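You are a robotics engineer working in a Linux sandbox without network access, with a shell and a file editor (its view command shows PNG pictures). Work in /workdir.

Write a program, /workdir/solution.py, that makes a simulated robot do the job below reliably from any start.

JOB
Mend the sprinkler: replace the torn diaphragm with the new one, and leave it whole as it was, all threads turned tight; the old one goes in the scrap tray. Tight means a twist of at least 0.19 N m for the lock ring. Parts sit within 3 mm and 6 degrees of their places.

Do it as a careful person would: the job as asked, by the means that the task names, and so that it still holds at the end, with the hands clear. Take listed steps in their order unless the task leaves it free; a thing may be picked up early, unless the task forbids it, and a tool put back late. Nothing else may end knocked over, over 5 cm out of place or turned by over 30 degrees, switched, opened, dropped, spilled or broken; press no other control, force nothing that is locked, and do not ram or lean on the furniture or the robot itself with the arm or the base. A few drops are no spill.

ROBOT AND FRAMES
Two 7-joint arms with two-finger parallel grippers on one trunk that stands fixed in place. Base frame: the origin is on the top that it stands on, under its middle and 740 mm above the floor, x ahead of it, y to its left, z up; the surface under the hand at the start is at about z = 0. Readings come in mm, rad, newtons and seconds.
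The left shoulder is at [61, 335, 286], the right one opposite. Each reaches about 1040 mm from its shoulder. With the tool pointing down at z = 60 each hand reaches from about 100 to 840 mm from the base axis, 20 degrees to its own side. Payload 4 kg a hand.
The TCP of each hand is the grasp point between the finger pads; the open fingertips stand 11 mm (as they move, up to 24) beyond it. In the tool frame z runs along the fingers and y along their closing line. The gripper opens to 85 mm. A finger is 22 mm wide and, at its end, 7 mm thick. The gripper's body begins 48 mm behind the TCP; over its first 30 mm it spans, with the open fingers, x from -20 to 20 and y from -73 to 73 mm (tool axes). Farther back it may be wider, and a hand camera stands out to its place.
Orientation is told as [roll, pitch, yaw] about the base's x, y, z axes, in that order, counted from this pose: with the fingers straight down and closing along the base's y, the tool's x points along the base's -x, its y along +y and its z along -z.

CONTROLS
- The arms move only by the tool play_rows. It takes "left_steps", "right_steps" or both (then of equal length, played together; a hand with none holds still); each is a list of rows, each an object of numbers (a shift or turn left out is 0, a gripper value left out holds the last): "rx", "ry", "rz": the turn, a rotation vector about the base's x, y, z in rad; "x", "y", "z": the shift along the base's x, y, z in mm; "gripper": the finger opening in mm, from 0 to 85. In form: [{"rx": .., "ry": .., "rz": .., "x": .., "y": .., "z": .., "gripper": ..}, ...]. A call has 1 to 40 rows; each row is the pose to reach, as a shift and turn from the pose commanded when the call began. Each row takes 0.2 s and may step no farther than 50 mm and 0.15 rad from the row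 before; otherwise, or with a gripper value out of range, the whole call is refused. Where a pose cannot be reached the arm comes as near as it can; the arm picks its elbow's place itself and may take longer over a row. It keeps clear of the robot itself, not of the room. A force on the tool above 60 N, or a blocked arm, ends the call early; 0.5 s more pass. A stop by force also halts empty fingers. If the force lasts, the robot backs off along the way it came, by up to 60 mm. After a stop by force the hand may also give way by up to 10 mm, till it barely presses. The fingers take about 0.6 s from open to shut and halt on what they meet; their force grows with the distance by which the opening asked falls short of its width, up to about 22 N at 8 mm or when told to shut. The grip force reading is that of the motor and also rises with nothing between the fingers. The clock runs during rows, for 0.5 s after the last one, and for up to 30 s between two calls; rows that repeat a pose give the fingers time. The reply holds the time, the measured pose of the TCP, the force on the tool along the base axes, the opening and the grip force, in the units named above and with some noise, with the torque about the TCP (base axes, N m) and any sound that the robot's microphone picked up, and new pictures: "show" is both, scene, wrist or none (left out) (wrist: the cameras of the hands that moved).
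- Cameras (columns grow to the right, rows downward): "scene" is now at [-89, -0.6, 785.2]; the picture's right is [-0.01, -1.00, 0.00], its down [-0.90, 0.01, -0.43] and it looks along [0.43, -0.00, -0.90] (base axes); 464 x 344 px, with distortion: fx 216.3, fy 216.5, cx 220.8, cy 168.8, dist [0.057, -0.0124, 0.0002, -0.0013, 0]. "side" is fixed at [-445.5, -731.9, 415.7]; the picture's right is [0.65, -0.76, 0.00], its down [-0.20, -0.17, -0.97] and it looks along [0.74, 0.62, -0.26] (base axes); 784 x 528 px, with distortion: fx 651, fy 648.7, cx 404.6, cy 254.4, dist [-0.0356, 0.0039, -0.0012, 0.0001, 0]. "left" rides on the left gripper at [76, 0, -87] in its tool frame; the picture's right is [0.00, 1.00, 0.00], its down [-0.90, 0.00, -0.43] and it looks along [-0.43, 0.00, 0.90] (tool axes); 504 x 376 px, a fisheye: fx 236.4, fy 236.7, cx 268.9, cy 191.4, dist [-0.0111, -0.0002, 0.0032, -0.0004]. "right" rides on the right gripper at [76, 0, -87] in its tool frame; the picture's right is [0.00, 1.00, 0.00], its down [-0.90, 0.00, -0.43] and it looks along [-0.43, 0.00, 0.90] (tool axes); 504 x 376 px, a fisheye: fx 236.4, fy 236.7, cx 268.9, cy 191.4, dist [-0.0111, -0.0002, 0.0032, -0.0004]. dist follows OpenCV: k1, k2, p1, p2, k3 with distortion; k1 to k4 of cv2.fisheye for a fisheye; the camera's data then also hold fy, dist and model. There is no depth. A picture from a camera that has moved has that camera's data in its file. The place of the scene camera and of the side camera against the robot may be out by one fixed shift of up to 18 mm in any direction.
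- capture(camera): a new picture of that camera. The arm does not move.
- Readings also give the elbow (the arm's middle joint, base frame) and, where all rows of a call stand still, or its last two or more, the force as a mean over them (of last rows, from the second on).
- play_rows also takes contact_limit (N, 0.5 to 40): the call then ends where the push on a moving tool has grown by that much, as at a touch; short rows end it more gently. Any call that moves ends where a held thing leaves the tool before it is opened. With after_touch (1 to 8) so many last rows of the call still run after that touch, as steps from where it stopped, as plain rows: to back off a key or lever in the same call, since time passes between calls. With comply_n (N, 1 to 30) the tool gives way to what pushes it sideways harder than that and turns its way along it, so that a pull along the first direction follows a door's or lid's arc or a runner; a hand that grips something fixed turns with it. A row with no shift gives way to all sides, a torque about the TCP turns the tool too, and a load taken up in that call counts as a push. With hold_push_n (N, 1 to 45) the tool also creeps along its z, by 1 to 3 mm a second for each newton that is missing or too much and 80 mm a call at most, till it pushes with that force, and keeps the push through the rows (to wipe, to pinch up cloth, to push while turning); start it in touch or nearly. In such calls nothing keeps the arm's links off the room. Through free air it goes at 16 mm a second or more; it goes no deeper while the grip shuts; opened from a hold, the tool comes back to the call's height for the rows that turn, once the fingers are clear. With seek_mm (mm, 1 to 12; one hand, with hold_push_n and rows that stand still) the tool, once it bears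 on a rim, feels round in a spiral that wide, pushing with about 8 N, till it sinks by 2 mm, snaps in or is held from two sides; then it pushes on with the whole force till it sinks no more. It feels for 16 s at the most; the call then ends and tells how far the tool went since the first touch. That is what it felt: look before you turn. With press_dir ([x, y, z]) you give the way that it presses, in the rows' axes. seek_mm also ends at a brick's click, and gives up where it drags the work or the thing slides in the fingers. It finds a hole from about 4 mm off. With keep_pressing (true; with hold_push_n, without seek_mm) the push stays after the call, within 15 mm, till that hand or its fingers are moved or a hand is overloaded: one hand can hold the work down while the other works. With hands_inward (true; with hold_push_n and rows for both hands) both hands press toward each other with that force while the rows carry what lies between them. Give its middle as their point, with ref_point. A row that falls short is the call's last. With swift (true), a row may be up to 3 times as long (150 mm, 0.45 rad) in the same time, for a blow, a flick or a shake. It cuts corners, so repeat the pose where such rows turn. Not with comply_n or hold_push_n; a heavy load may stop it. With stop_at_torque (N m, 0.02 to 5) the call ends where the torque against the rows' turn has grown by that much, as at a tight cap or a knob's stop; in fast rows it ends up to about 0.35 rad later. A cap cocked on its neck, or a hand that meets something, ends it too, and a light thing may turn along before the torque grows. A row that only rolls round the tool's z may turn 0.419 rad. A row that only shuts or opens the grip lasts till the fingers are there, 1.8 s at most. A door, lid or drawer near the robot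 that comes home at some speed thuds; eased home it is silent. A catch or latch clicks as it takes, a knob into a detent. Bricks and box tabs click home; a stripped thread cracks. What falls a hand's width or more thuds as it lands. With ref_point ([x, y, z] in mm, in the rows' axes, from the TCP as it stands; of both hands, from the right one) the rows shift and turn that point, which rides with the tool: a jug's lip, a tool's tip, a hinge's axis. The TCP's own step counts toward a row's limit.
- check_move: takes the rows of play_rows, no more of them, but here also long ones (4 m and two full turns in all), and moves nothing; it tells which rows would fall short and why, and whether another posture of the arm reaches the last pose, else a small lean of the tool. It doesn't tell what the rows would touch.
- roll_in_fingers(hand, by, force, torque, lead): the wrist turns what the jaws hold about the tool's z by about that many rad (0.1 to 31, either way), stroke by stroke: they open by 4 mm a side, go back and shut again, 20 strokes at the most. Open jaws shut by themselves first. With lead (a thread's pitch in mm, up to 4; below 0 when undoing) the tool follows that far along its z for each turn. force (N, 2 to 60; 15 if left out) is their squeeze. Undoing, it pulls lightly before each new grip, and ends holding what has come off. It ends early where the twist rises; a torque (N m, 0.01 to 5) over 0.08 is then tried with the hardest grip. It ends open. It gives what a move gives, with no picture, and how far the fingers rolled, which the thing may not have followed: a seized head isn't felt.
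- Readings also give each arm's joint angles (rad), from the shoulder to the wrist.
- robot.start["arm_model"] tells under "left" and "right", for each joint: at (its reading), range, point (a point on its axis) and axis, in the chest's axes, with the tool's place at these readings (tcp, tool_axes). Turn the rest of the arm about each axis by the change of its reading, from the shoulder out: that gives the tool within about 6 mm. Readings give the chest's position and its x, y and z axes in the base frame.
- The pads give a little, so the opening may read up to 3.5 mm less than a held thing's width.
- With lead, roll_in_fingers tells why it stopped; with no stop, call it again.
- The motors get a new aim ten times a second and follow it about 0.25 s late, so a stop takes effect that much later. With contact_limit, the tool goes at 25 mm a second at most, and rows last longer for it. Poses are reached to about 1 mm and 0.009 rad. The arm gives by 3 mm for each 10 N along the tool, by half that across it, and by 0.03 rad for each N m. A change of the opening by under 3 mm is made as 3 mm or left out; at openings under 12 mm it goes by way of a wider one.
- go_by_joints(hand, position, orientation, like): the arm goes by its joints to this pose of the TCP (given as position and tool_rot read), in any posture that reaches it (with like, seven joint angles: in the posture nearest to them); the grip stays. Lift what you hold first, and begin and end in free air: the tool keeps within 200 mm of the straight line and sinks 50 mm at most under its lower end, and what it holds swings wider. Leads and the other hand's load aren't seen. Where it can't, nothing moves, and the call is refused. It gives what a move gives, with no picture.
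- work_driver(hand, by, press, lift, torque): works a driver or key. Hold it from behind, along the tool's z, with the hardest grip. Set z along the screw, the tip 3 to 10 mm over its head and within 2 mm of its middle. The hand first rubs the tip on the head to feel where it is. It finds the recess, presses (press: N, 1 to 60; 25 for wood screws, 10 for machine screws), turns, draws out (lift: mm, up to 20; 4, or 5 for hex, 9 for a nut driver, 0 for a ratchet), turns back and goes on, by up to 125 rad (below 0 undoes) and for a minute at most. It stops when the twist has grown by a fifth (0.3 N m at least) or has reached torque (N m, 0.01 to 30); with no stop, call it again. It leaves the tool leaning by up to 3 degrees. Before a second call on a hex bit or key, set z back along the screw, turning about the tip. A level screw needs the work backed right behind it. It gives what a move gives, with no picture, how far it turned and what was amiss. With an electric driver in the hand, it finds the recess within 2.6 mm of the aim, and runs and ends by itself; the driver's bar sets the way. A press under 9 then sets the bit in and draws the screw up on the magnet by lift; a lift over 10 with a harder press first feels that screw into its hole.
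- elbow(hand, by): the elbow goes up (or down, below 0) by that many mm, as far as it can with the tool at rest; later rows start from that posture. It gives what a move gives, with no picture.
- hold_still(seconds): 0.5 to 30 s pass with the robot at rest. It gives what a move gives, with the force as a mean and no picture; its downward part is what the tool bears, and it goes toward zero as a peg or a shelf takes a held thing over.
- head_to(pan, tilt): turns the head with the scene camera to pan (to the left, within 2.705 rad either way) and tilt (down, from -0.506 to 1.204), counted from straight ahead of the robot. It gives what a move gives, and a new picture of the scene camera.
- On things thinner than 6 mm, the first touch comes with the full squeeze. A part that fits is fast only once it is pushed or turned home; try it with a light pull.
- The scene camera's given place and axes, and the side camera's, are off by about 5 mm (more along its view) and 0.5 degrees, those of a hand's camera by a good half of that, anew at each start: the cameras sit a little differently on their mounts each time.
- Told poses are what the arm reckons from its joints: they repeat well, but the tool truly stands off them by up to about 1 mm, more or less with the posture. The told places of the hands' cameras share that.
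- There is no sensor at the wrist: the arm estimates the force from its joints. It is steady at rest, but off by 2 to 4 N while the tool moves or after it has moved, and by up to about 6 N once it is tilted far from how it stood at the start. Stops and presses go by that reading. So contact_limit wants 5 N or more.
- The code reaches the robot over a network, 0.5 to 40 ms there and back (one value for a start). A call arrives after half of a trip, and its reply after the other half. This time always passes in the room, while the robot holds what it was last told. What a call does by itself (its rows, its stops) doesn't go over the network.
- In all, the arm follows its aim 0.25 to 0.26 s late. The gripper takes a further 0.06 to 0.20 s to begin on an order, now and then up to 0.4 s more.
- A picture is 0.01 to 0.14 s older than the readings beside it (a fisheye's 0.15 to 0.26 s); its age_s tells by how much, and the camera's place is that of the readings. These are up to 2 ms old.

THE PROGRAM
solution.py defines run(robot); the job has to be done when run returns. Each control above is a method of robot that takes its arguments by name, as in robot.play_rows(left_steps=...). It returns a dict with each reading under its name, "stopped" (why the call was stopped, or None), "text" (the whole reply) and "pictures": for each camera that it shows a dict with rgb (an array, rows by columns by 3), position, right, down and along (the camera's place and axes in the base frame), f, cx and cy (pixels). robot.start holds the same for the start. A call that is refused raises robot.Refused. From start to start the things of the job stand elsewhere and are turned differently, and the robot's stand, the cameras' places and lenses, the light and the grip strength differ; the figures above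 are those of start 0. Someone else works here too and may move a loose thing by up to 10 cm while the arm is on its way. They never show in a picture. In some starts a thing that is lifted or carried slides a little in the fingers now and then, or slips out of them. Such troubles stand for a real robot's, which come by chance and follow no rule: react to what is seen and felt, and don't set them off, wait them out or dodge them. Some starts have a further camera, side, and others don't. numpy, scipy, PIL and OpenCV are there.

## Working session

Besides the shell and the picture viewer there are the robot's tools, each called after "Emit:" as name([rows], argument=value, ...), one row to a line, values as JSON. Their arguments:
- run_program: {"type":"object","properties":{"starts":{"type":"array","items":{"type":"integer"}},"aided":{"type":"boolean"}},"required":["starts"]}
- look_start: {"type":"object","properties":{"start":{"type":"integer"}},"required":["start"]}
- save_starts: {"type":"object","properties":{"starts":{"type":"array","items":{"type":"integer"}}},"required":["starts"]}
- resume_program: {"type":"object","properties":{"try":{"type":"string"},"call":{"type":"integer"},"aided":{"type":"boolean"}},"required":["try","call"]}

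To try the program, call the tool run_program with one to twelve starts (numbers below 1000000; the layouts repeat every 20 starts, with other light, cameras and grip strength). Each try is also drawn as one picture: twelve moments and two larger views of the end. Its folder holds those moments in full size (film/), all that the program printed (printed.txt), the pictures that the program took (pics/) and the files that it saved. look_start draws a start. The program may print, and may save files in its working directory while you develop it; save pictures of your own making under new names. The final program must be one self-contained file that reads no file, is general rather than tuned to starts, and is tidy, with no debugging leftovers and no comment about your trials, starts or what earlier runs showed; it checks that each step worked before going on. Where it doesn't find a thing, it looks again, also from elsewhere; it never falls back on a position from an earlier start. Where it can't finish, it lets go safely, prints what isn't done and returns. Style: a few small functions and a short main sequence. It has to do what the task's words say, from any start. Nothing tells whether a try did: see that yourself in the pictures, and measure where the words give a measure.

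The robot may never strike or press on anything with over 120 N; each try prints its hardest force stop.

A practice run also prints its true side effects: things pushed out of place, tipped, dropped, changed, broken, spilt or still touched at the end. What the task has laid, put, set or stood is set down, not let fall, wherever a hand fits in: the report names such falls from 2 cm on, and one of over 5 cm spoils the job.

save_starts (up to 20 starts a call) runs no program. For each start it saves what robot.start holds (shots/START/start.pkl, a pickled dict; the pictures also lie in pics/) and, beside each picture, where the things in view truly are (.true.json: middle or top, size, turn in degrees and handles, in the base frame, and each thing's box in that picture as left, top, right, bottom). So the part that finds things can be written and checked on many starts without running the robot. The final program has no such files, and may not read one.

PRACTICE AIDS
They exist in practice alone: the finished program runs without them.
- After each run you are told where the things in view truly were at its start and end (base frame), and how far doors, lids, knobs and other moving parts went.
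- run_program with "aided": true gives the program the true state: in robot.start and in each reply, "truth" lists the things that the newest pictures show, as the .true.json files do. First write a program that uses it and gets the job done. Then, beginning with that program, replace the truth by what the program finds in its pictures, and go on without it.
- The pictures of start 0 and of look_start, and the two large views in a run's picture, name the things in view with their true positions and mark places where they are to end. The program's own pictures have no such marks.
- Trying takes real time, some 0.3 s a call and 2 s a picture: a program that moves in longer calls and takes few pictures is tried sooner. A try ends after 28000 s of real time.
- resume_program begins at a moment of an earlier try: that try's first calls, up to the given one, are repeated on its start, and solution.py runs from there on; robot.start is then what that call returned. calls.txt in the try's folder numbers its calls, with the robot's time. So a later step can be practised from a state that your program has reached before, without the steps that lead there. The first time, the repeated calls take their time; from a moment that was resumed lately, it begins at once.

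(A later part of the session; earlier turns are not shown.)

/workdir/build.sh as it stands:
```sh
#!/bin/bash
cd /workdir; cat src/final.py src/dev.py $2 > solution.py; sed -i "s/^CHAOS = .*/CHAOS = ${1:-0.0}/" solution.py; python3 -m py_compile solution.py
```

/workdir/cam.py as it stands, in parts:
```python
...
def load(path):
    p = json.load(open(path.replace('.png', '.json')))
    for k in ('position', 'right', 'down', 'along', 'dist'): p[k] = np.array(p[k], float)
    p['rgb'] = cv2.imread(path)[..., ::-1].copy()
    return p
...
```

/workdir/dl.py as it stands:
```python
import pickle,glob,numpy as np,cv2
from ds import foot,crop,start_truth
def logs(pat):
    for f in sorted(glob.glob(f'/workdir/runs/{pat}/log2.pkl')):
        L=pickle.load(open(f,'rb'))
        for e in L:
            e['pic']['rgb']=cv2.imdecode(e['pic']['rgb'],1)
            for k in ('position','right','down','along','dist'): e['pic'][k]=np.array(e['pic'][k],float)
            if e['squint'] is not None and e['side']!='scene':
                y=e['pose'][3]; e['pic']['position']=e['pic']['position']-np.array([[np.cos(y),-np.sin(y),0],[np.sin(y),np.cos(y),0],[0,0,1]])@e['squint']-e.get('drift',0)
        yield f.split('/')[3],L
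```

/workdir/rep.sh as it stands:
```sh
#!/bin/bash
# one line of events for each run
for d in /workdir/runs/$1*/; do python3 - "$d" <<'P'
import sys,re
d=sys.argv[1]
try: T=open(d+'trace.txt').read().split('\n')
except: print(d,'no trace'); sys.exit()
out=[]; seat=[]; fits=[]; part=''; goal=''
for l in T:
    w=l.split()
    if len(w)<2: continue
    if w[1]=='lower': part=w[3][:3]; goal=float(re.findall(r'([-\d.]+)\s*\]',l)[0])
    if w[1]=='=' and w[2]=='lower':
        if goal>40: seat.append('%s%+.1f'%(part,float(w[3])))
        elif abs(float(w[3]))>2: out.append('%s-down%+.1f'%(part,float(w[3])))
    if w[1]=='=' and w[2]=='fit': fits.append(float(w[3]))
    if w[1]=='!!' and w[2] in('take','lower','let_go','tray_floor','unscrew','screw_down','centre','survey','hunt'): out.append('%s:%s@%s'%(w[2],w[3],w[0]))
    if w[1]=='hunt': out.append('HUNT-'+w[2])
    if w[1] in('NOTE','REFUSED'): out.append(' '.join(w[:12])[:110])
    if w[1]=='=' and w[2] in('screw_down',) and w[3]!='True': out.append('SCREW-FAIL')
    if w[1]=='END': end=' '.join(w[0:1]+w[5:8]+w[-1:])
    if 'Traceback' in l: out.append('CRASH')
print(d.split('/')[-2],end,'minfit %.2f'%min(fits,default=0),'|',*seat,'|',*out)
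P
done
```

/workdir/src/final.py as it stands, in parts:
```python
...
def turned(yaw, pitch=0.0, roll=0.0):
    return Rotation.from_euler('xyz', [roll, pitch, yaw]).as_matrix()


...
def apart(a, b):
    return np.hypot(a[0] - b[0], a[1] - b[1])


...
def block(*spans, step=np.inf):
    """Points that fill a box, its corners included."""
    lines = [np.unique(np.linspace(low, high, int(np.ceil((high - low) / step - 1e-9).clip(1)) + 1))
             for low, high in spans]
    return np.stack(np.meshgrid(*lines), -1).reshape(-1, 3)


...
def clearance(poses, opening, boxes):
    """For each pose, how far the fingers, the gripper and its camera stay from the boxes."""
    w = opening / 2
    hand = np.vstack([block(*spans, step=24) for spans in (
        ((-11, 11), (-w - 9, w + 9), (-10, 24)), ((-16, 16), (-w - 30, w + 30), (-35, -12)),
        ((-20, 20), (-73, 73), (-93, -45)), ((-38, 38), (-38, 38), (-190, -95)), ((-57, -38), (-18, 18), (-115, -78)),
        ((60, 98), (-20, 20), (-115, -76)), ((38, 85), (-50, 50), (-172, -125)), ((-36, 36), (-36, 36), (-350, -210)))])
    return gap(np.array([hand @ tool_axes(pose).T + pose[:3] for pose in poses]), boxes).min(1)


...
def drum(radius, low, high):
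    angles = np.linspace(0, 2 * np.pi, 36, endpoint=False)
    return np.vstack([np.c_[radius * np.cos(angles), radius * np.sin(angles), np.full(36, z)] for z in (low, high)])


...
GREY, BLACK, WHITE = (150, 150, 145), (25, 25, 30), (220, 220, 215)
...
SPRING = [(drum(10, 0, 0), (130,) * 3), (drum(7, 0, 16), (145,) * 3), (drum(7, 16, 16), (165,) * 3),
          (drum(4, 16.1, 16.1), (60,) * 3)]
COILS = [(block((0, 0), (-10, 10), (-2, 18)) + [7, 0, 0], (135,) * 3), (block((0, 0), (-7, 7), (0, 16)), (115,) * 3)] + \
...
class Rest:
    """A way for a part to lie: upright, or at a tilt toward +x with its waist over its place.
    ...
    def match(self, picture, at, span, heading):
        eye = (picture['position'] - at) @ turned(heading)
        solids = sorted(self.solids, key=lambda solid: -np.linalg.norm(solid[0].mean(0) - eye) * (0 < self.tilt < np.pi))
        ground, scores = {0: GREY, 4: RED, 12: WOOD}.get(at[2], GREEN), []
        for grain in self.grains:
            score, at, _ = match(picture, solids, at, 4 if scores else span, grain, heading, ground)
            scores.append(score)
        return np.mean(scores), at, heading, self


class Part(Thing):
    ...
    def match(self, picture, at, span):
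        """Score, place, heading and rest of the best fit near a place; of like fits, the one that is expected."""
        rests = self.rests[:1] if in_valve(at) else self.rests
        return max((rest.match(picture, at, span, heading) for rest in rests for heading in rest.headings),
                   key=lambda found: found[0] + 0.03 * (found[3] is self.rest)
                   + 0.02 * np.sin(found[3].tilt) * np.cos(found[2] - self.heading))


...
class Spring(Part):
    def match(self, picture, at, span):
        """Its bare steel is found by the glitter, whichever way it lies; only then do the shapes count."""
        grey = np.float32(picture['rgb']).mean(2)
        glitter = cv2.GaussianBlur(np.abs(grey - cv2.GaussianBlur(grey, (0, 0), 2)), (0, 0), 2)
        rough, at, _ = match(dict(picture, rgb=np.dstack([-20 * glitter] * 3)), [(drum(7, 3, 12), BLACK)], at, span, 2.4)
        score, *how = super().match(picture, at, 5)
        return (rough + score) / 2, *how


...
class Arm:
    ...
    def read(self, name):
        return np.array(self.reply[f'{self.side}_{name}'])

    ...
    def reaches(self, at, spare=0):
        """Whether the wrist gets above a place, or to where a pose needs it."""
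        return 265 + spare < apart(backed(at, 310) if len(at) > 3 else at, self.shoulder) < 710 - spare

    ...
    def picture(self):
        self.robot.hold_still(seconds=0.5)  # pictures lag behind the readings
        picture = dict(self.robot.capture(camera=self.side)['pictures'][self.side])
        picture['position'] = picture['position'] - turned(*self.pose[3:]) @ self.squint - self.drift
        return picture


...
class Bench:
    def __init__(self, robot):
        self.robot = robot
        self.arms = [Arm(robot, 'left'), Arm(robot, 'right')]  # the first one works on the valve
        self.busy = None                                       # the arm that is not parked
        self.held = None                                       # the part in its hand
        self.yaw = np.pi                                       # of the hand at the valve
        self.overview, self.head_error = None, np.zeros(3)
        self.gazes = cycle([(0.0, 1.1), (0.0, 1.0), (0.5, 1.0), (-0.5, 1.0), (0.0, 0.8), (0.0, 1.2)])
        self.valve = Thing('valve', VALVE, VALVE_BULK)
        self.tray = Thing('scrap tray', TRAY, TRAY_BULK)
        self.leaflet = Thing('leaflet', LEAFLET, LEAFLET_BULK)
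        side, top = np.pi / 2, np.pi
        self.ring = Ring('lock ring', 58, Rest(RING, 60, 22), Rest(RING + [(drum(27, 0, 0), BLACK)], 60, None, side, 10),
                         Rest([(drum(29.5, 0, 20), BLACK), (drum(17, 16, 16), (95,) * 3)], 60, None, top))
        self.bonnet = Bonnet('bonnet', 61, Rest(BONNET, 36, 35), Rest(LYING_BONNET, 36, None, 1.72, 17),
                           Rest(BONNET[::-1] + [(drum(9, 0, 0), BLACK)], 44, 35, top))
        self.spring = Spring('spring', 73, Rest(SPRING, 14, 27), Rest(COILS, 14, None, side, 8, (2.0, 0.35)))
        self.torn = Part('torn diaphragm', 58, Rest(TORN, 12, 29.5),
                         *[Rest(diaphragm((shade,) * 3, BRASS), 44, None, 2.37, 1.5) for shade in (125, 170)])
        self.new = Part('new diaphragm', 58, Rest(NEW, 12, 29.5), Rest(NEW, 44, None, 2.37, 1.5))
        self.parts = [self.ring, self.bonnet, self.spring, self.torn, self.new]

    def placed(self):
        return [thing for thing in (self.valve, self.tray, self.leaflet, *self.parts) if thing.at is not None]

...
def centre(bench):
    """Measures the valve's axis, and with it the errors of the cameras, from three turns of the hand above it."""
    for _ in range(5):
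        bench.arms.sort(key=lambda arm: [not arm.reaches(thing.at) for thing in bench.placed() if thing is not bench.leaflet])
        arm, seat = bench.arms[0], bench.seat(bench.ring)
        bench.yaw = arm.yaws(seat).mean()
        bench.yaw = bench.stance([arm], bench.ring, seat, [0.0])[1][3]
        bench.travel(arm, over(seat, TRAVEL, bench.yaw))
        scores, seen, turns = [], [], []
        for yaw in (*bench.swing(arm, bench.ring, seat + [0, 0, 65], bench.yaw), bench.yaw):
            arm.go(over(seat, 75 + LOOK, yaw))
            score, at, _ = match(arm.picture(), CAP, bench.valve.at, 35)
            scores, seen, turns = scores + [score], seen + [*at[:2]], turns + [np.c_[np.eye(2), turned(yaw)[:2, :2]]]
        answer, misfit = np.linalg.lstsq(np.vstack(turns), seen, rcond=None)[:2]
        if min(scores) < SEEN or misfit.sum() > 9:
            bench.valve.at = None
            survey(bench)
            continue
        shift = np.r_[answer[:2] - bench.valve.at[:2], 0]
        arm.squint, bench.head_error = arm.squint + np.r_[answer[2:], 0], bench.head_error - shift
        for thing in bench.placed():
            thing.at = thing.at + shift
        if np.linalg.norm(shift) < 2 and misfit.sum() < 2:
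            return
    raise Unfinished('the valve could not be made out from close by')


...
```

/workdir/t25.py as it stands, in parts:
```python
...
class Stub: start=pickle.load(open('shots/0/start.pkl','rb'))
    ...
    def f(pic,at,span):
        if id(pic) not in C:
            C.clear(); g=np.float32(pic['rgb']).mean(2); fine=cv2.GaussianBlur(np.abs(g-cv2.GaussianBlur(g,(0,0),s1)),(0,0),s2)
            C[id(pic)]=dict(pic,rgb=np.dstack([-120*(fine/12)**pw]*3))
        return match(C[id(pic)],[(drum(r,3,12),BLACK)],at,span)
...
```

```bash
cd /workdir; python3 - <<'E'
s=open('src/final.py').read()
def rep(a,b):
    global s
    assert s.count(a)==1,(s.count(a),a); s=s.replace(a,b)
rep("""COILS = [(block((0, 0), (-10, 10), (-2, 18)) + [7, 0, 0], (135,) * 3), (block((0, 0), (-7, 7), (0, 16)), (115,) * 3)] + \\
        [(block((-4, -4), (-5, 5), (z, z + 1.6)), (165,) * 3) for z in np.arange(0.8, 15, 3.2)]
""","""LYING_SPRING = [(block((7, 7), (-10, 10), (-2, 18)), (135,) * 3), (block((0, 0), (-7, 7), (0, 16)), (115,) * 3),
                *[(block((-4, -4), (-5, 5), (z, z + 1.6)), (165,) * 3) for z in np.arange(0.8, 15, 3.2)]]
""")
rep("Rest(SPRING, 14, 27), Rest(COILS, 14, None, side, 8, (2.0, 0.35)))","Rest(SPRING, 14, 27), Rest(LYING_SPRING, 14, None, side, 8, (2.0, 0.35)))")
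rep("""        eye = (picture['position'] - at) @ turned(heading)
        solids = sorted(self.solids, key=lambda solid: -np.linalg.norm(solid[0].mean(0) - eye) * (0 < self.tilt < np.pi))
""","""        solids, eye = self.solids, (picture['position'] - at) @ turned(heading)
        if 0 < self.tilt < np.pi:
            solids = sorted(solids, key=lambda solid: -np.linalg.norm(solid[0].mean(0) - eye))
""")
rep("""        rough, at, _ = match(dict(picture, rgb=np.dstack([-20 * glitter] * 3)), [(drum(7, 3, 12), BLACK)], at, span, 2.4)
""","""        view = dict(picture, rgb=np.dstack([-20 * glitter] * 3))
        rough, at, _ = match(view, [(drum(7, 3, 12), BLACK)], at, span, 2.4)
""")
rep("""        bench.arms.sort(key=lambda arm: [not arm.reaches(thing.at) for thing in bench.placed() if thing is not bench.leaflet])
""","""        needed = [thing.at for thing in bench.placed() if thing is not bench.leaflet]
        bench.arms.sort(key=lambda arm: [not arm.reaches(at) for at in needed])
""")
rep("""        ((60, 98), (-20, 20), (-115, -76)), ((38, 85), (-50, 50), (-172, -125)), ((-36, 36), (-36, 36), (-350, -210)))])
""","""        ((60, 98), (-20, 20), (-115, -76)), ((38, 85), (-50, 50), (-172, -125)),
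        ((-36, 36), (-36, 36), (-350, -210)))])
""")
open('src/final.py','w').write(s)
E
awk 'length>120{print NR": "length": "$0}' src/final.py; python3 -m pyflakes src/final.py 2>&1 | head; ./build.sh
```

```text
467: 121:         self.ring = Ring('lock ring', 58, Rest(RING, 60, 22), Rest(RING + [(drum(27, 0, 0), BLACK)], 60, None, side, 10),
python3.13: No module named pyflakes
```

Emit:
run_program(starts=[100,101,102,104,107,109,111,112,115,116,117,118], aided=true)

```text
start 100: the program ran to its end; ended at 524 s after 298 calls; force stops 0; side effects: none; picture: runs/033_start100/film.png
truly, at the start (base frame, mm): diaphragm middle [126.0, -205.0, 11.0], turned 53.0 degrees; valve bonnet middle [160.0, 20.0, 80.0], turned -90.0 degrees; lock ring middle [160.0, 20.0, 60.0], turned -90.0 degrees; valve scrap top [285.0, -180.0, 4.0], turned -90.0 degrees; leaflet middle [399.0, 142.0, 133.0], turned -101.0 degrees; scrap tray middle [285.0, -180.0, 11.0], turned -90.0 degrees
truly, at the end (base frame, mm): diaphragm middle [160.0, 20.0, 69.0], turned -98.0 degrees; valve bonnet middle [160.0, 20.0, 80.0], turned -90.0 degrees; lock ring middle [160.0, 20.0, 60.0], turned 49.0 degrees; torn diaphragm middle [287.0, -180.0, 15.0], turned -109.0 degrees; valve scrap top [285.0, -180.0, 4.0], turned -90.0 degrees

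start 101: the program ran to its end; ended at 532 s after 325 calls; force stops 0; side effects: none; picture: runs/033_start101/film.png
truly, at the start (base frame, mm): diaphragm middle [171.0, -133.0, 11.0], turned -86.0 degrees; valve bonnet middle [260.0, 120.0, 80.0], turned -90.0 degrees; lock ring middle [260.0, 120.0, 60.0], turned -90.0 degrees; valve scrap top [385.0, -80.0, 4.0], turned -90.0 degrees; leaflet middle [604.0, 216.0, 133.0], turned -87.0 degrees; scrap tray middle [385.0, -80.0, 11.0], turned -90.0 degrees
truly, at the end (base frame, mm): diaphragm middle [260.0, 120.0, 69.0], turned 30.0 degrees; valve bonnet middle [260.0, 120.0, 80.0], turned -90.0 degrees; lock ring middle [260.0, 120.0, 60.0], turned 40.0 degrees; torn diaphragm middle [384.0, -80.0, 15.0], turned -70.0 degrees; valve scrap top [385.0, -80.0, 4.0], turned -90.0 degrees; long divider middle [331.0, -810.0, 24.0], turned -90.0 degrees; long divider middle [298.0, -810.0, 24.0], turned -90.0 degrees; short divider middle [265.0, -810.0, 24.0], turned -90.0 degrees; short divider middle [232.0, -810.0, 24.0], turned -90.0 degrees; slotted block middle [265.0, -810.0, 9.0], turned -90.0 degrees; name plate middle [199.0, -810.0, 25.0], turned -90.0 degrees

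start 102: the program ran to its end; ended at 514 s after 334 calls; force stops 2, the hardest at 76 N; side effects: none; picture: runs/033_start102/film.png
truly, at the start (base frame, mm): diaphragm middle [45.0, -194.0, 11.0], turned -76.0 degrees; valve bonnet middle [160.0, 20.0, 80.0], turned -90.0 degrees; lock ring middle [160.0, 20.0, 60.0], turned -90.0 degrees; valve scrap top [285.0, -180.0, 4.0], turned -90.0 degrees; leaflet middle [453.0, 60.0, 133.0], turned -90.0 degrees
truly, at the end (base frame, mm): diaphragm middle [160.0, 21.0, 69.0], turned -21.0 degrees; valve bonnet middle [160.0, 20.0, 80.0], turned -90.0 degrees; lock ring middle [160.0, 20.0, 68.0], turned -135.0 degrees; torn diaphragm middle [286.0, -181.0, 15.0], turned -110.0 degrees; valve scrap top [285.0, -180.0, 4.0], turned -90.0 degrees
Stopped: the left arm was stopped. Not done: screw the lock ring tight

start 104: the program ran to its end; ended at 514 s after 317 calls; force stops 0; side effects: none; picture: runs/033_start104/film.png
truly, at the start (base frame, mm): diaphragm middle [110.0, -22.0, 11.0], turned 39.0 degrees; valve bonnet middle [260.0, 120.0, 80.0], turned -90.0 degrees; lock ring middle [260.0, 120.0, 60.0], turned -90.0 degrees; valve scrap top [342.0, -119.0, 4.0], turned -74.0 degrees; leaflet middle [570.0, 41.0, 133.0], turned -84.0 degrees; scrap tray middle [342.0, -119.0, 11.0], turned -74.0 degrees
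truly, at the end (base frame, mm): diaphragm middle [260.0, 120.0, 69.0], turned -174.0 degrees; valve bonnet middle [260.0, 120.0, 80.0], turned -91.0 degrees; lock ring middle [260.0, 120.0, 60.0], turned 39.0 degrees; torn diaphragm middle [343.0, -121.0, 15.0], turned -102.0 degrees; valve scrap top [342.0, -119.0, 4.0], turned -74.0 degrees; long divider middle [331.0, -810.0, 24.0], turned -90.0 degrees; long divider middle [298.0, -810.0, 24.0], turned -90.0 degrees; short divider middle [265.0, -810.0, 24.0], turned -90.0 degrees; short divider middle [232.0, -810.0, 24.0], turned -90.0 degrees; slotted block middle [265.0, -810.0, 9.0], turned -90.0 degrees; name plate middle [199.0, -810.0, 25.0], turned -90.0 degrees

start 107: the program ran to its end; ended at 546 s after 333 calls; force stops 0; side effects: none; picture: runs/033_start107/film.png
truly, at the start (base frame, mm): diaphragm middle [108.0, -150.0, 11.0], turned 24.0 degrees; valve bonnet middle [160.0, 70.0, 80.0], turned -90.0 degrees; lock ring middle [160.0, 70.0, 60.0], turned -90.0 degrees; valve scrap top [245.0, -157.0, 4.0], turned 92.0 degrees; leaflet middle [477.0, 46.0, 133.0], turned -101.0 degrees; scrap tray middle [245.0, -157.0, 11.0], turned 92.0 degrees
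truly, at the end (base frame, mm): diaphragm middle [160.0, 70.0, 69.0], turned 101.0 degrees; valve bonnet middle [160.0, 70.0, 80.0], turned -91.0 degrees; lock ring middle [160.0, 70.0, 60.0], turned 39.0 degrees; torn diaphragm middle [245.0, -154.0, 15.0], turned -91.0 degrees; valve scrap top [245.0, -157.0, 4.0], turned 92.0 degrees

start 109: the program ran to its end; ended at 536 s after 325 calls; force stops 0; side effects: none; picture: runs/033_start109/film.png
truly, at the start (base frame, mm): diaphragm middle [130.0, -79.0, 11.0], turned -21.0 degrees; valve bonnet middle [310.0, 70.0, 80.0], turned -90.0 degrees; lock ring middle [310.0, 70.0, 60.0], turned -90.0 degrees; valve scrap top [435.0, -130.0, 4.0], turned -90.0 degrees; scrap tray middle [435.0, -130.0, 11.0], turned -90.0 degrees; leaflet middle [579.0, 182.0, 133.0], turned -103.0 degrees
truly, at the end (base frame, mm): diaphragm middle [310.0, 70.0, 69.0], turned 90.0 degrees; valve bonnet middle [310.0, 70.0, 80.0], turned -91.0 degrees; lock ring middle [310.0, 70.0, 60.0], turned 40.0 degrees; torn diaphragm middle [434.0, -130.0, 15.0], turned -61.0 degrees; valve scrap top [435.0, -130.0, 4.0], turned -90.0 degrees

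start 111: the program ran to its end; ended at 554 s after 334 calls; force stops 0; side effects: none; picture: runs/033_start111/film.png
truly, at the start (base frame, mm): diaphragm middle [94.0, -198.0, 11.0], turned 63.0 degrees; valve bonnet middle [160.0, 120.0, 80.0], turned -90.0 degrees; lock ring middle [160.0, 120.0, 60.0], turned -90.0 degrees; valve scrap top [251.0, -104.0, 4.0], turned 81.0 degrees; leaflet middle [481.0, 172.0, 133.0], turned -81.0 degrees; scrap tray middle [251.0, -104.0, 11.0], turned 81.0 degrees
truly, at the end (base frame, mm): diaphragm middle [160.0, 120.0, 69.0], turned 34.0 degrees; valve spring middle [160.0, 120.0, 81.0], turned -92.0 degrees; valve bonnet middle [160.0, 120.0, 80.0], turned -92.0 degrees; lock ring middle [160.0, 120.0, 60.0], turned 37.0 degrees; torn diaphragm middle [251.0, -106.0, 15.0], turned -101.0 degrees; valve scrap top [251.0, -104.0, 4.0], turned 81.0 degrees; long divider middle [231.0, -810.0, 24.0], turned -90.0 degrees; glazed lid middle [370.0, -810.0, 14.0], turned -90.0 degrees

start 112: the program ran to its end; ended at 1234 s after 637 calls; force stops 0; side effects: none; picture: runs/033_start112/film.png
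truly, at the start (base frame, mm): diaphragm middle [96.0, -23.0, 11.0], turned -164.0 degrees; valve bonnet middle [210.0, 20.0, 80.0], turned -90.0 degrees; lock ring middle [210.0, 20.0, 60.0], turned -90.0 degrees; valve scrap top [335.0, -180.0, 4.0], turned -90.0 degrees; leaflet middle [449.0, 121.0, 133.0], turned -96.0 degrees; scrap tray middle [335.0, -180.0, 11.0], turned -90.0 degrees
truly, at the end (base frame, mm): diaphragm middle [210.0, 20.0, 69.0], turned -60.0 degrees; valve bonnet middle [100.0, -120.0, 19.0], turned -93.0 degrees; lock ring middle [200.0, -240.0, 10.0], turned -93.0 degrees; torn diaphragm middle [336.0, -178.0, 15.0], turned -95.0 degrees; valve scrap top [335.0, -181.0, 4.0], turned -90.0 degrees
Stopped: the spring is nowhere to be seen and reached. Not done: fit the spring; fit the bonnet; screw the lock ring tight

start 115: the program ran to its end; ended at 486 s after 293 calls; force stops 0; side effects: none; picture: runs/033_start115/film.png
truly, at the start (base frame, mm): diaphragm middle [158.0, -123.0, 11.0], turned 76.0 degrees; valve bonnet middle [260.0, 120.0, 80.0], turned -90.0 degrees; lock ring middle [260.0, 120.0, 60.0], turned -90.0 degrees; valve scrap top [385.0, -80.0, 4.0], turned -90.0 degrees; leaflet middle [538.0, 216.0, 133.0], turned -87.0 degrees; scrap tray middle [385.0, -80.0, 11.0], turned -90.0 degrees
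truly, at the end (base frame, mm): diaphragm middle [260.0, 120.0, 69.0], turned -167.0 degrees; valve bonnet middle [260.0, 120.0, 80.0], turned -89.0 degrees; lock ring middle [260.0, 120.0, 60.0], turned 39.0 degrees; torn diaphragm middle [383.0, -79.0, 15.0], turned -70.0 degrees; valve scrap top [385.0, -80.0, 4.0], turned -90.0 degrees; long divider middle [331.0, -810.0, 24.0], turned -90.0 degrees; long divider middle [298.0, -810.0, 24.0], turned -90.0 degrees; short divider middle [265.0, -810.0, 24.0], turned -90.0 degrees; short divider middle [232.0, -810.0, 24.0], turned -90.0 degrees; slotted block middle [265.0, -810.0, 9.0], turned -90.0 degrees; name plate middle [199.0, -810.0, 25.0], turned -90.0 degrees

start 116: the program ran to its end; ended at 636 s after 432 calls; force stops 0; side effects: none; picture: runs/033_start116/film.png
truly, at the start (base frame, mm): diaphragm middle [39.0, -170.0, 11.0], turned -80.0 degrees; valve bonnet middle [110.0, 20.0, 80.0], turned -90.0 degrees; lock ring middle [110.0, 20.0, 60.0], turned -90.0 degrees; valve scrap top [235.0, -180.0, 4.0], turned -90.0 degrees; leaflet middle [429.0, -19.0, 133.0], turned -86.0 degrees
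truly, at the end (base frame, mm): diaphragm middle [110.0, 20.0, 69.0], turned 88.0 degrees; valve bonnet middle [110.0, 20.0, 80.0], turned -91.0 degrees; lock ring middle [110.0, 20.0, 60.0], turned -86.0 degrees; torn diaphragm middle [233.0, -180.0, 15.0], turned -89.0 degrees; valve scrap top [235.0, -180.0, 4.0], turned -90.0 degrees

start 117: the program ran to its end; ended at 554 s after 336 calls; force stops 0; side effects: none; picture: runs/033_start117/film.png
truly, at the start (base frame, mm): diaphragm middle [311.0, 225.0, 11.0], turned 47.0 degrees; valve bonnet middle [210.0, 170.0, 80.0], turned -90.0 degrees; lock ring middle [210.0, 170.0, 60.0], turned -90.0 degrees; valve scrap top [335.0, -30.0, 4.0], turned -90.0 degrees; scrap tray middle [335.0, -30.0, 11.0], turned -90.0 degrees; leaflet middle [528.0, 252.0, 133.0], turned -96.0 degrees
truly, at the end (base frame, mm): diaphragm middle [210.0, 170.0, 69.0], turned 158.0 degrees; valve bonnet middle [210.0, 170.0, 80.0], turned -104.0 degrees; lock ring middle [210.0, 170.0, 60.0], turned 42.0 degrees; torn diaphragm middle [335.0, -29.0, 15.0], turned -90.0 degrees; valve scrap top [335.0, -30.0, 4.0], turned -90.0 degrees; long divider middle [281.0, -760.0, 24.0], turned -90.0 degrees; long divider middle [248.0, -760.0, 24.0], turned -90.0 degrees; short divider middle [215.0, -760.0, 24.0], turned -90.0 degrees; short divider middle [182.0, -760.0, 24.0], turned -90.0 degrees; glazed lid middle [420.0, -760.0, 14.0], turned -90.0 degrees; slotted block middle [215.0, -760.0, 9.0], turned -90.0 degrees; name plate middle [149.0, -760.0, 25.0], turned -90.0 degrees

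start 118: the program ran to its end; ended at 377 s after 225 calls; force stops 0; side effects: none; picture: runs/033_start118/film.png
truly, at the start (base frame, mm): diaphragm middle [-5.0, -208.0, 11.0], turned -109.0 degrees; valve bonnet middle [110.0, -30.0, 80.0], turned -90.0 degrees; lock ring middle [110.0, -30.0, 60.0], turned -90.0 degrees; valve scrap top [235.0, -230.0, 4.0], turned -90.0 degrees; leaflet middle [320.0, 86.0, 133.0], turned -94.0 degrees; scrap tray middle [235.0, -230.0, 11.0], turned -90.0 degrees
truly, at the end (base frame, mm): diaphragm middle [-5.0, -208.0, 11.0], turned -109.0 degrees; valve spring middle [-90.0, -149.0, 7.0], turned 19.0 degrees; valve bonnet middle [460.0, -180.0, 19.0], turned -84.0 degrees; lock ring middle [360.0, -220.0, 10.0], turned 124.0 degrees; torn diaphragm middle [110.0, -30.0, 69.0], turned -90.0 degrees; valve scrap top [235.0, -230.0, 4.0], turned -90.0 degrees; scrap tray middle [235.0, -230.0, 11.0], turned -90.0 degrees
Stopped: no way out for the left arm. Not done: put the torn diaphragm in the tray; fit the new diaphragm; fit the spring; fit the bonnet; screw the lock ring tight
```

```bash
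cd /workdir; ./rep.sh 033 | cut -c1-260; echo; awk '/ lock $/{f=1} f' runs/033_start102/trace.txt | sed -E 's/(spr|dia|torn|tra)\[[^]]*\](\/[0-9]+)?//g; s/ +/ /g' | cut -c1-190 | tail -52
```

```text
033_start100 524.0 [160.1 20.22 0. left minfit 0.53 | new+0.1 spr-2.4 bon+0.0 loc-0.3 | tor-down+2.1
033_start101 532.3 [259.9 120.35 0. left minfit 0.51 | new+2.9 new+0.3 spr-1.2 bon-0.6 loc-0.4 |
033_start102 514.0 [160.1 19.93 0. left minfit 0.10 | new-0.2 spr-0.5 bon+0.4 loc+5.9 | 285.2 NOTE play_rows ['heard: thud'] lower:Lost@286.5 HUNT-new take:Lost@420.3 HUNT-lock lower:Unfinished@502.2 lower:Unfinished@503.2
033_start104 514.2 [260.12 120.22 0. left minfit 0.48 | new-0.2 spr-2.4 bon-0.2 loc+0.1 |
033_start107 545.7 [160.1 70.48 0. left minfit 0.55 | new+0.4 spr+2.8 spr-2.5 bon-0.1 loc+0.0 |
033_start109 535.8 [309.74 69.91 0. left minfit 0.55 | new+3.7 new-0.3 spr-3.3 bon+0.0 loc+0.3 |
033_start111 554.1 [160.41 120.03 0. right minfit 0.56 | new+0.3 spr-2.0 bon+0.0 loc+0.1 |
033_start112 1234.4 [210.47 20.01 0. left minfit 0.46 | new-1.1 spr+4.2 spr+4.5 spr+3.7 | HUNT-new new-down+2.4 spr-down-2.3 517.9 NOTE play_rows ['heard: thud'] lower:Lost@519.0 HUNT-spring hunt:Unfinished@1220.0
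033_start115 485.6 [259.76 120.19 0. left minfit 0.53 | new-0.1 spr-2.9 bon-0.5 loc+0.3 |
033_start116 636.4 [109.75 20.36 0. left minfit 0.52 | new+0.2 spr-2.3 bon-0.5 loc-0.1 |
033_start117 553.8 [210.42 170.52 0. right minfit 0.14 | new+0.2 spr-2.3 bon+2.2 loc+0.4 | take:Lost@346.8 HUNT-bonnet
033_start118 377.1 [110.01 -30.09 0. left minfit 0.55 | | bon-down+38.7 311.5 NOTE play_rows ['heard: thud'] lower:Lost@312.8 HUNT-spring take:Blocked@373.3

 411.9 bring lock ring valve
 411.9 take lock ring (left,right)
 411.9 = swing (0.69,2.34)
 418.3 sight left lock ring [279.97 19.15 22. 2.34 0. 0. ]
 420.3 PIC 21 #268 left bon[160, 20, 61] rin[286, 116, 0] 
 420.3 = fit 0.10 [275.72 26.96 0. ] rest 1 heading 344
 420.3 !! sight Lost 
 420.3 !! take Lost 
 420.3 hunt lock ring
 427.5 PIC 22 #274 left bon[160, 20, 61] rin[286, 116, 0] 
 427.5 = best (0.36,[228.58 -92.19 0. ],0.00,tilt90) (0.36,[195.42 95.45 12. ],0.00,tilt90)
 435.6 PIC 23 #280 left bon[160, 20, 61] rin[286, 116, 0] 
 435.6 = best (0.34,[232.8 -96.51 0. ],0.00,tilt90) (0.32,[232.57 -16.89 0. ],0.00,tilt90)
 443.8 PIC 24 #286 left bon[160, 20, 61] rin[286, 116, 0] 
 443.8 = best (0.47,[162.4 19.35 58. ],0.00,tilt0) (0.46,[162.65 17.04 62. ],0.00,tilt0)
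 452.3 PIC 25 #292 left bon[160, 20, 61] rin[286, 116, 0] 
 452.3 = best (0.82,[287.55 115.71 0. ],0.00,tilt0) (0.78,[287.94 116.12 0. ],0.00,tilt0)
 452.3 = swing (-0.31,2.39)
 461.4 sight left lock ring [287.55 115.71 22. 2.39 0. 0. ]
 463.3 PIC 26 #299 left bon[160, 20, 61] rin[286, 116, 0] 
 463.3 = fit 0.83 [287.03 115.4 0. ] 
 463.3 check_below lock ring
 469.0 sight left bonnet [160.1 19.93 96. 0.98 0. 0. ]
 470.7 PIC 27 #305 left bon[160, 20, 61] rin[286, 116, 0] 
 470.7 = fit 0.65 [160.56 20.01 61. ] 
 470.7 take lock ring (left,right)
 470.7 = swing (-0.32,2.38)
 476.9 sight left lock ring [287.03 115.4 22. 2.38 0. 0. ]
 478.8 PIC 28 #312 left bon[160, 20, 61] rin[286, 116, 0] 
 478.8 = fit 0.83 [286.88 115.61 0. ] 
 482.0 . #314 [10] [286.6 115.6 22.6] yaw 2.384 w 84.0 F [ 1. -0.2 1.6] Tz 0.04
 492.0 = take (left,0.00)
 492.0 lower left lock ring [160.1 19.93 58. ]
 496.2 POSTURE 0.54 [ 0.54 0.4 -0.94 2.08 0.42 0.87 0.44] [ 0.93 0.27 -0.39 2.09 0.14 0.8 0.75] left
 501.1 . #326 [6] STOP the force on the tool [160. 20.1 85.9] yaw 0.983 w 59.2 F [ 1.6 -0.6 1.1] Tz -0.15
 501.1 = lower 5.90
 501.1 lay_aside left lock ring (left) 0.00
 501.1 lower left lock ring [280. 20. 0.] 0.00
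 502.2 . #327 STOP the force on the tool [160.6 20.4 89. ] yaw 0.981 w 58.8 F [-0.4 -2.2 -1. ] Tz -0.22
 502.2 !! lower Unfinished the left arm was stopped
 502.2 !! lay_aside Unfinished the left arm was stopped
 502.2 !! bring Unfinished the left arm was stopped
 502.2 !! lock Unfinished the left arm was stopped
 502.2 leave 
 502.2 lay_aside left lock ring (left)
 502.2 lower left lock ring [280. 20. 0.] 0.00
 503.2 . #328 STOP the force on the tool [160.6 20.5 89.4] yaw 0.981 w 58.8 F [ 1.4 1.6 -2.6] Tz -0.02
 503.2 !! lower Unfinished the left arm was stopped
 503.2 !! lay_aside Unfinished the left arm was stopped
 504.2 . #329 [6] STOP the force on the tool [160.6 20.5 89.4] yaw 0.981 w 58.8 F [0.3 1.2 0.5] Tz -0.04
 506.2 = door [160. 40. 165. 0.98 0. 0. ]
 514.0 END cpu 32 valve [160.1 19.93 0. ] squint [array([-4.23, -0.05, 0. ]), array([0., 0., 0.])] left
```

```bash
cd /workdir; echo 112; awk '/bring  spring valve/{f=1} f' runs/033_start112/trace.txt | sed -E 's/(rin|bon|dia|torn|tra)\[[^]]*\](\/[0-9]+)?//g; s/ +/ /g' | cut -c1-150 | head -22; echo 118; awk '/bring  spring/{f=1} f' runs/033_start118/trace.txt | sed -E 's/(rin|bon|dia|torn|tra)\[[^]]*\](\/[0-9]+)?//g; s/ +/ /g' | cut -c1-170 | head -40
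```

```text
112
 380.1 bring spring valve
 380.1 take spring (left,right)
 380.1 = swing (-0.37,-0.07)
 385.8 POSTURE 0.41 [ 0.15 0.4 -0.85 2.04 0.39 0.86 1.99] [ 0.46 0.31 -0.44 2.04 0.18 0.83 2.21] left
 387.1 sight left spring [296.71 80.18 27. -0.07 0. 0. ]
 389.0 PIC 18 #233 left spr[300, 80, 0] 
 389.0 = fit 0.84 [297.04 80.44 0. ] 
 392.3 . #235 [10] [296.8 80.7 26.4] yaw -0.070 w 38.3 F [-1.4 -3.3 1.6] Tz 0.1
 399.3 = take (left,0.00)
 399.3 lower left spring [210.47 20.01 73. ]
 409.5 . #247 [6] STOP the force on the tool [210.4 20.1 104.2] yaw 1.719 w 13.6 F [-0.9 0. 0.1] Tz 0.1
 409.5 = lower 4.20
 409.5 lay_aside left spring (left) 0.00
 409.5 lower left spring [300. 80. 0.] 0.00
 415.7 POSTURE 0.44 [ 0.14 0.42 -0.88 2.02 0.42 0.89 2.1 ] [ 0.46 0.32 -0.43 2.03 0.18 0.83 2.37] left
 421.2 . #253 [6] STOP the force on the tool [299.7 80.2 24.7] yaw -0.215 w 13.6 F [-0.1 -0.5 2.3] Tz 0.13
 421.2 = lower -2.30
 421.2 let_go left spring [300. 80. 0.]
 422.6 sight left spring [299.7 80.2 24.7 -0.21 0. 0. ]
 424.4 PIC 19 #257 left spr[303, 80, 0] 
 424.4 = fit 0.85 [299.71 79.41 0. ] 
 424.4 check_below spring
118
 290.7 bring spring
 290.7 take spring (left,right)
 292.1 VIA [ 460.47 -179.65 165. 2.98 -0. 0. ] [ 320. -280. 165. 2.95 0. 0. ] [110.01 -30.09 165. 2.91 0. 0. ]
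 304.3 . #187 [10] [109.9 -30.1 99.5] yaw 2.906 w 25.9 F [-0.4 -2. 0.9] Tz 0.14
 307.6 = take (left,0.00)
 307.6 lay_aside left spring (left) 0.00
 307.6 lower left spring [ 0. -140. 0.] 0.00
 311.5 NOTE play_rows ['heard: thud']
 311.5 . #192 STOP the held thing left th [ 17.3 -121.8 165.1] yaw 2.314 w 0.0 F [-0.6 1. -0.4] Tz 0.05
 312.8 !! lower Lost 
 312.8 !! lay_aside Lost 
 312.8 hunt spring
 318.6 PIC 9 #199 left spr[-90, -149, -3]/90 
 318.6 = best (0.40,[ 58.92 -113.9 0. ],0.00,tilt0) (0.40,[ 58.61 -30.2 0. ],0.00,tilt0)
 328.1 PIC 10 #205 left spr[-90, -149, -3]/90 
 328.1 = best (0.61,[ -79.32 -143.95 0. ],0.00,tilt0) (0.42,[ 72.31 -31.04 12. ],0.00,tilt0)
 328.1 = swing (1.43,3.38)
 340.0 sight left spring [ -79.32 -143.95 27. 1.43 0. 0. ]
 341.9 PIC 11 #212 left spr[-90, -149, -3]/90 
 341.9 = fit 0.70 [ -90.6 -149.68 0. ] rest 1 heading 300
 348.0 sight left spring [ -89.7 -155.79 29.49 1.72 -0.35 0. ]
 350.4 . #218 [ -90.3 -149.2 78.4] yaw 1.716 w 38.3 F [-1.5 0. -0.7] Tz 0.2
 351.4 PIC 12 #220 left spr[-90, -149, -3]/90 
 351.4 = fit 0.69 [ -89.68 -148.61 0. ] rest 1 heading 300
 352.8 . #221 [ -86.6 -172.9 77.7] yaw 1.714 w 38.3 F [ 0.8 -0.3 -2. ] Tz 0.1
 352.8 bring torn diaphragm scrap tray
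 352.8 take torn diaphragm (left,right)
 354.2 = door [120. -40. 165. 2.91 0. 0. ]
 373.3 !! door Blocked no way out for the left arm
 373.3 !! take Blocked no way out for the left arm
 373.3 !! bring Blocked no way out for the left arm
 373.3 leave 
 377.1 !! door Blocked no way out for the left arm
 377.1 END cpu 64 valve [110.01 -30.09 0. ] squint [array([ 2.23, -0.05, 0. ]), array([0., 0., 0.])] left
```

```bash
cd /workdir; grep -E "STOP the held" -B3 runs/033_start112/trace.txt runs/033_start102/trace.txt | sed -E 's/ +/ /g' | cut -c1-150; grep -oE "spr\[[^]]*\](/[0-9]+)?" runs/033_start112/trace.txt | uniq -c | tail -3;  grep -oE "dia\[[^]]*\](/[0-9]+)?" runs/033_start102/trace.txt | uniq -c | head -4; cat > t39.py <<'E'
# bias of close sightings in the hand's axes
import t25,os
from t25 import *
if not os.path.exists('d_close.pkl'):
    D=collections.defaultdict(list)
    for n,L in logs('03[13]_*'):
        for e in L:
            if e['pose'] is None or not e['tag'].endswith('sight') or abs(e['pose'][4])>.05 or e['pose'][2]>115: continue
            for nm in('lock ring','valve bonnet','valve spring','diaphragm'):
                t=e['truth'].get(nm)
                if t and t['tilt']<3 and t['foot_top_z'][0]<2 and apart(t['centre'],e['pose'])<8: D[nm].append((n,e))
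    pickle.dump(D,open('d_close.pkl','wb'))
D=pickle.load(open('d_close.pkl','rb'))
def bias(nm,f):
    R=[]
    for n,e in D[nm]:
        at=np.r_[e['truth'][nm]['centre'][:2],0.]; s,p=f(e['pic'],at+[2,-2,0],15)[:2]; R.append(np.r_[((p-at)@turned(e['pose'][3]))[:2],s])
    R=np.array(R); return '%d mean %s sd %s worst %.1f minscore %.2f'%(len(R),R.mean(0),R.std(0)[:2],np.abs(R[:,0]).max(),R[:,2].min())
if __name__=='__main__':
    b=Bench(Stub)
    for nm,p in (('lock ring',b.ring),('valve bonnet',b.bonnet),('valve spring',b.spring),('diaphragm',b.new)):
        p.rests=p.rests[:1]; print(nm,bias(nm,p.match))
E
timeout 500 python3 t39.py
```

```text
runs/033_start112/trace.txt- 513.4 lay_aside left spring (left) 0.00
runs/033_start112/trace.txt- 513.4 lower left spring [300. 80. 0.] 0.00
runs/033_start112/trace.txt- 517.9 NOTE play_rows ['heard: thud']
runs/033_start112/trace.txt: 517.9 . #323 STOP the held thing left th [299.4 80.6 164.4] yaw -0.211 w 0.0 F [-1.4 0.2 1.9] Tz -0.03
--
runs/033_start102/trace.txt- 283.4 = take (left,0.00)
runs/033_start102/trace.txt- 283.4 lower left new diaphragm [160.1 19.93 58. ]
runs/033_start102/trace.txt- 285.2 NOTE play_rows ['heard: thud']
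runs/033_start102/trace.txt: 285.2 . #172 STOP the held thing left th [ 67. -156. 165.1] yaw -0.645 w 0.0 F [ 0.9 -0.2 0.7] Tz -0.02
      3 spr[303, 80, 0]
      3 spr[302, 79, 0]
     24 spr[333, 40, -2]/90
     13 dia[45, -194, 0]
      3 dia[43, -163, 0]
      2 dia[160, 20, 58]
     11 dia[160, 21, 58]
lock ring 49 mean [-0.63  0.03  0.79] sd [0.36 0.46] worst 1.6 minscore 0.53
valve bonnet 47 mean [-0.06  0.16  0.85] sd [0.57 0.63] worst 1.5 minscore 0.75
valve spring 56 mean [-2.28 -0.14  0.82] sd [0.65 0.83] worst 4.4 minscore 0.71
diaphragm 44 mean [0.55 0.1  0.86] sd [0.7  0.57] worst 2.5 minscore 0.79
```

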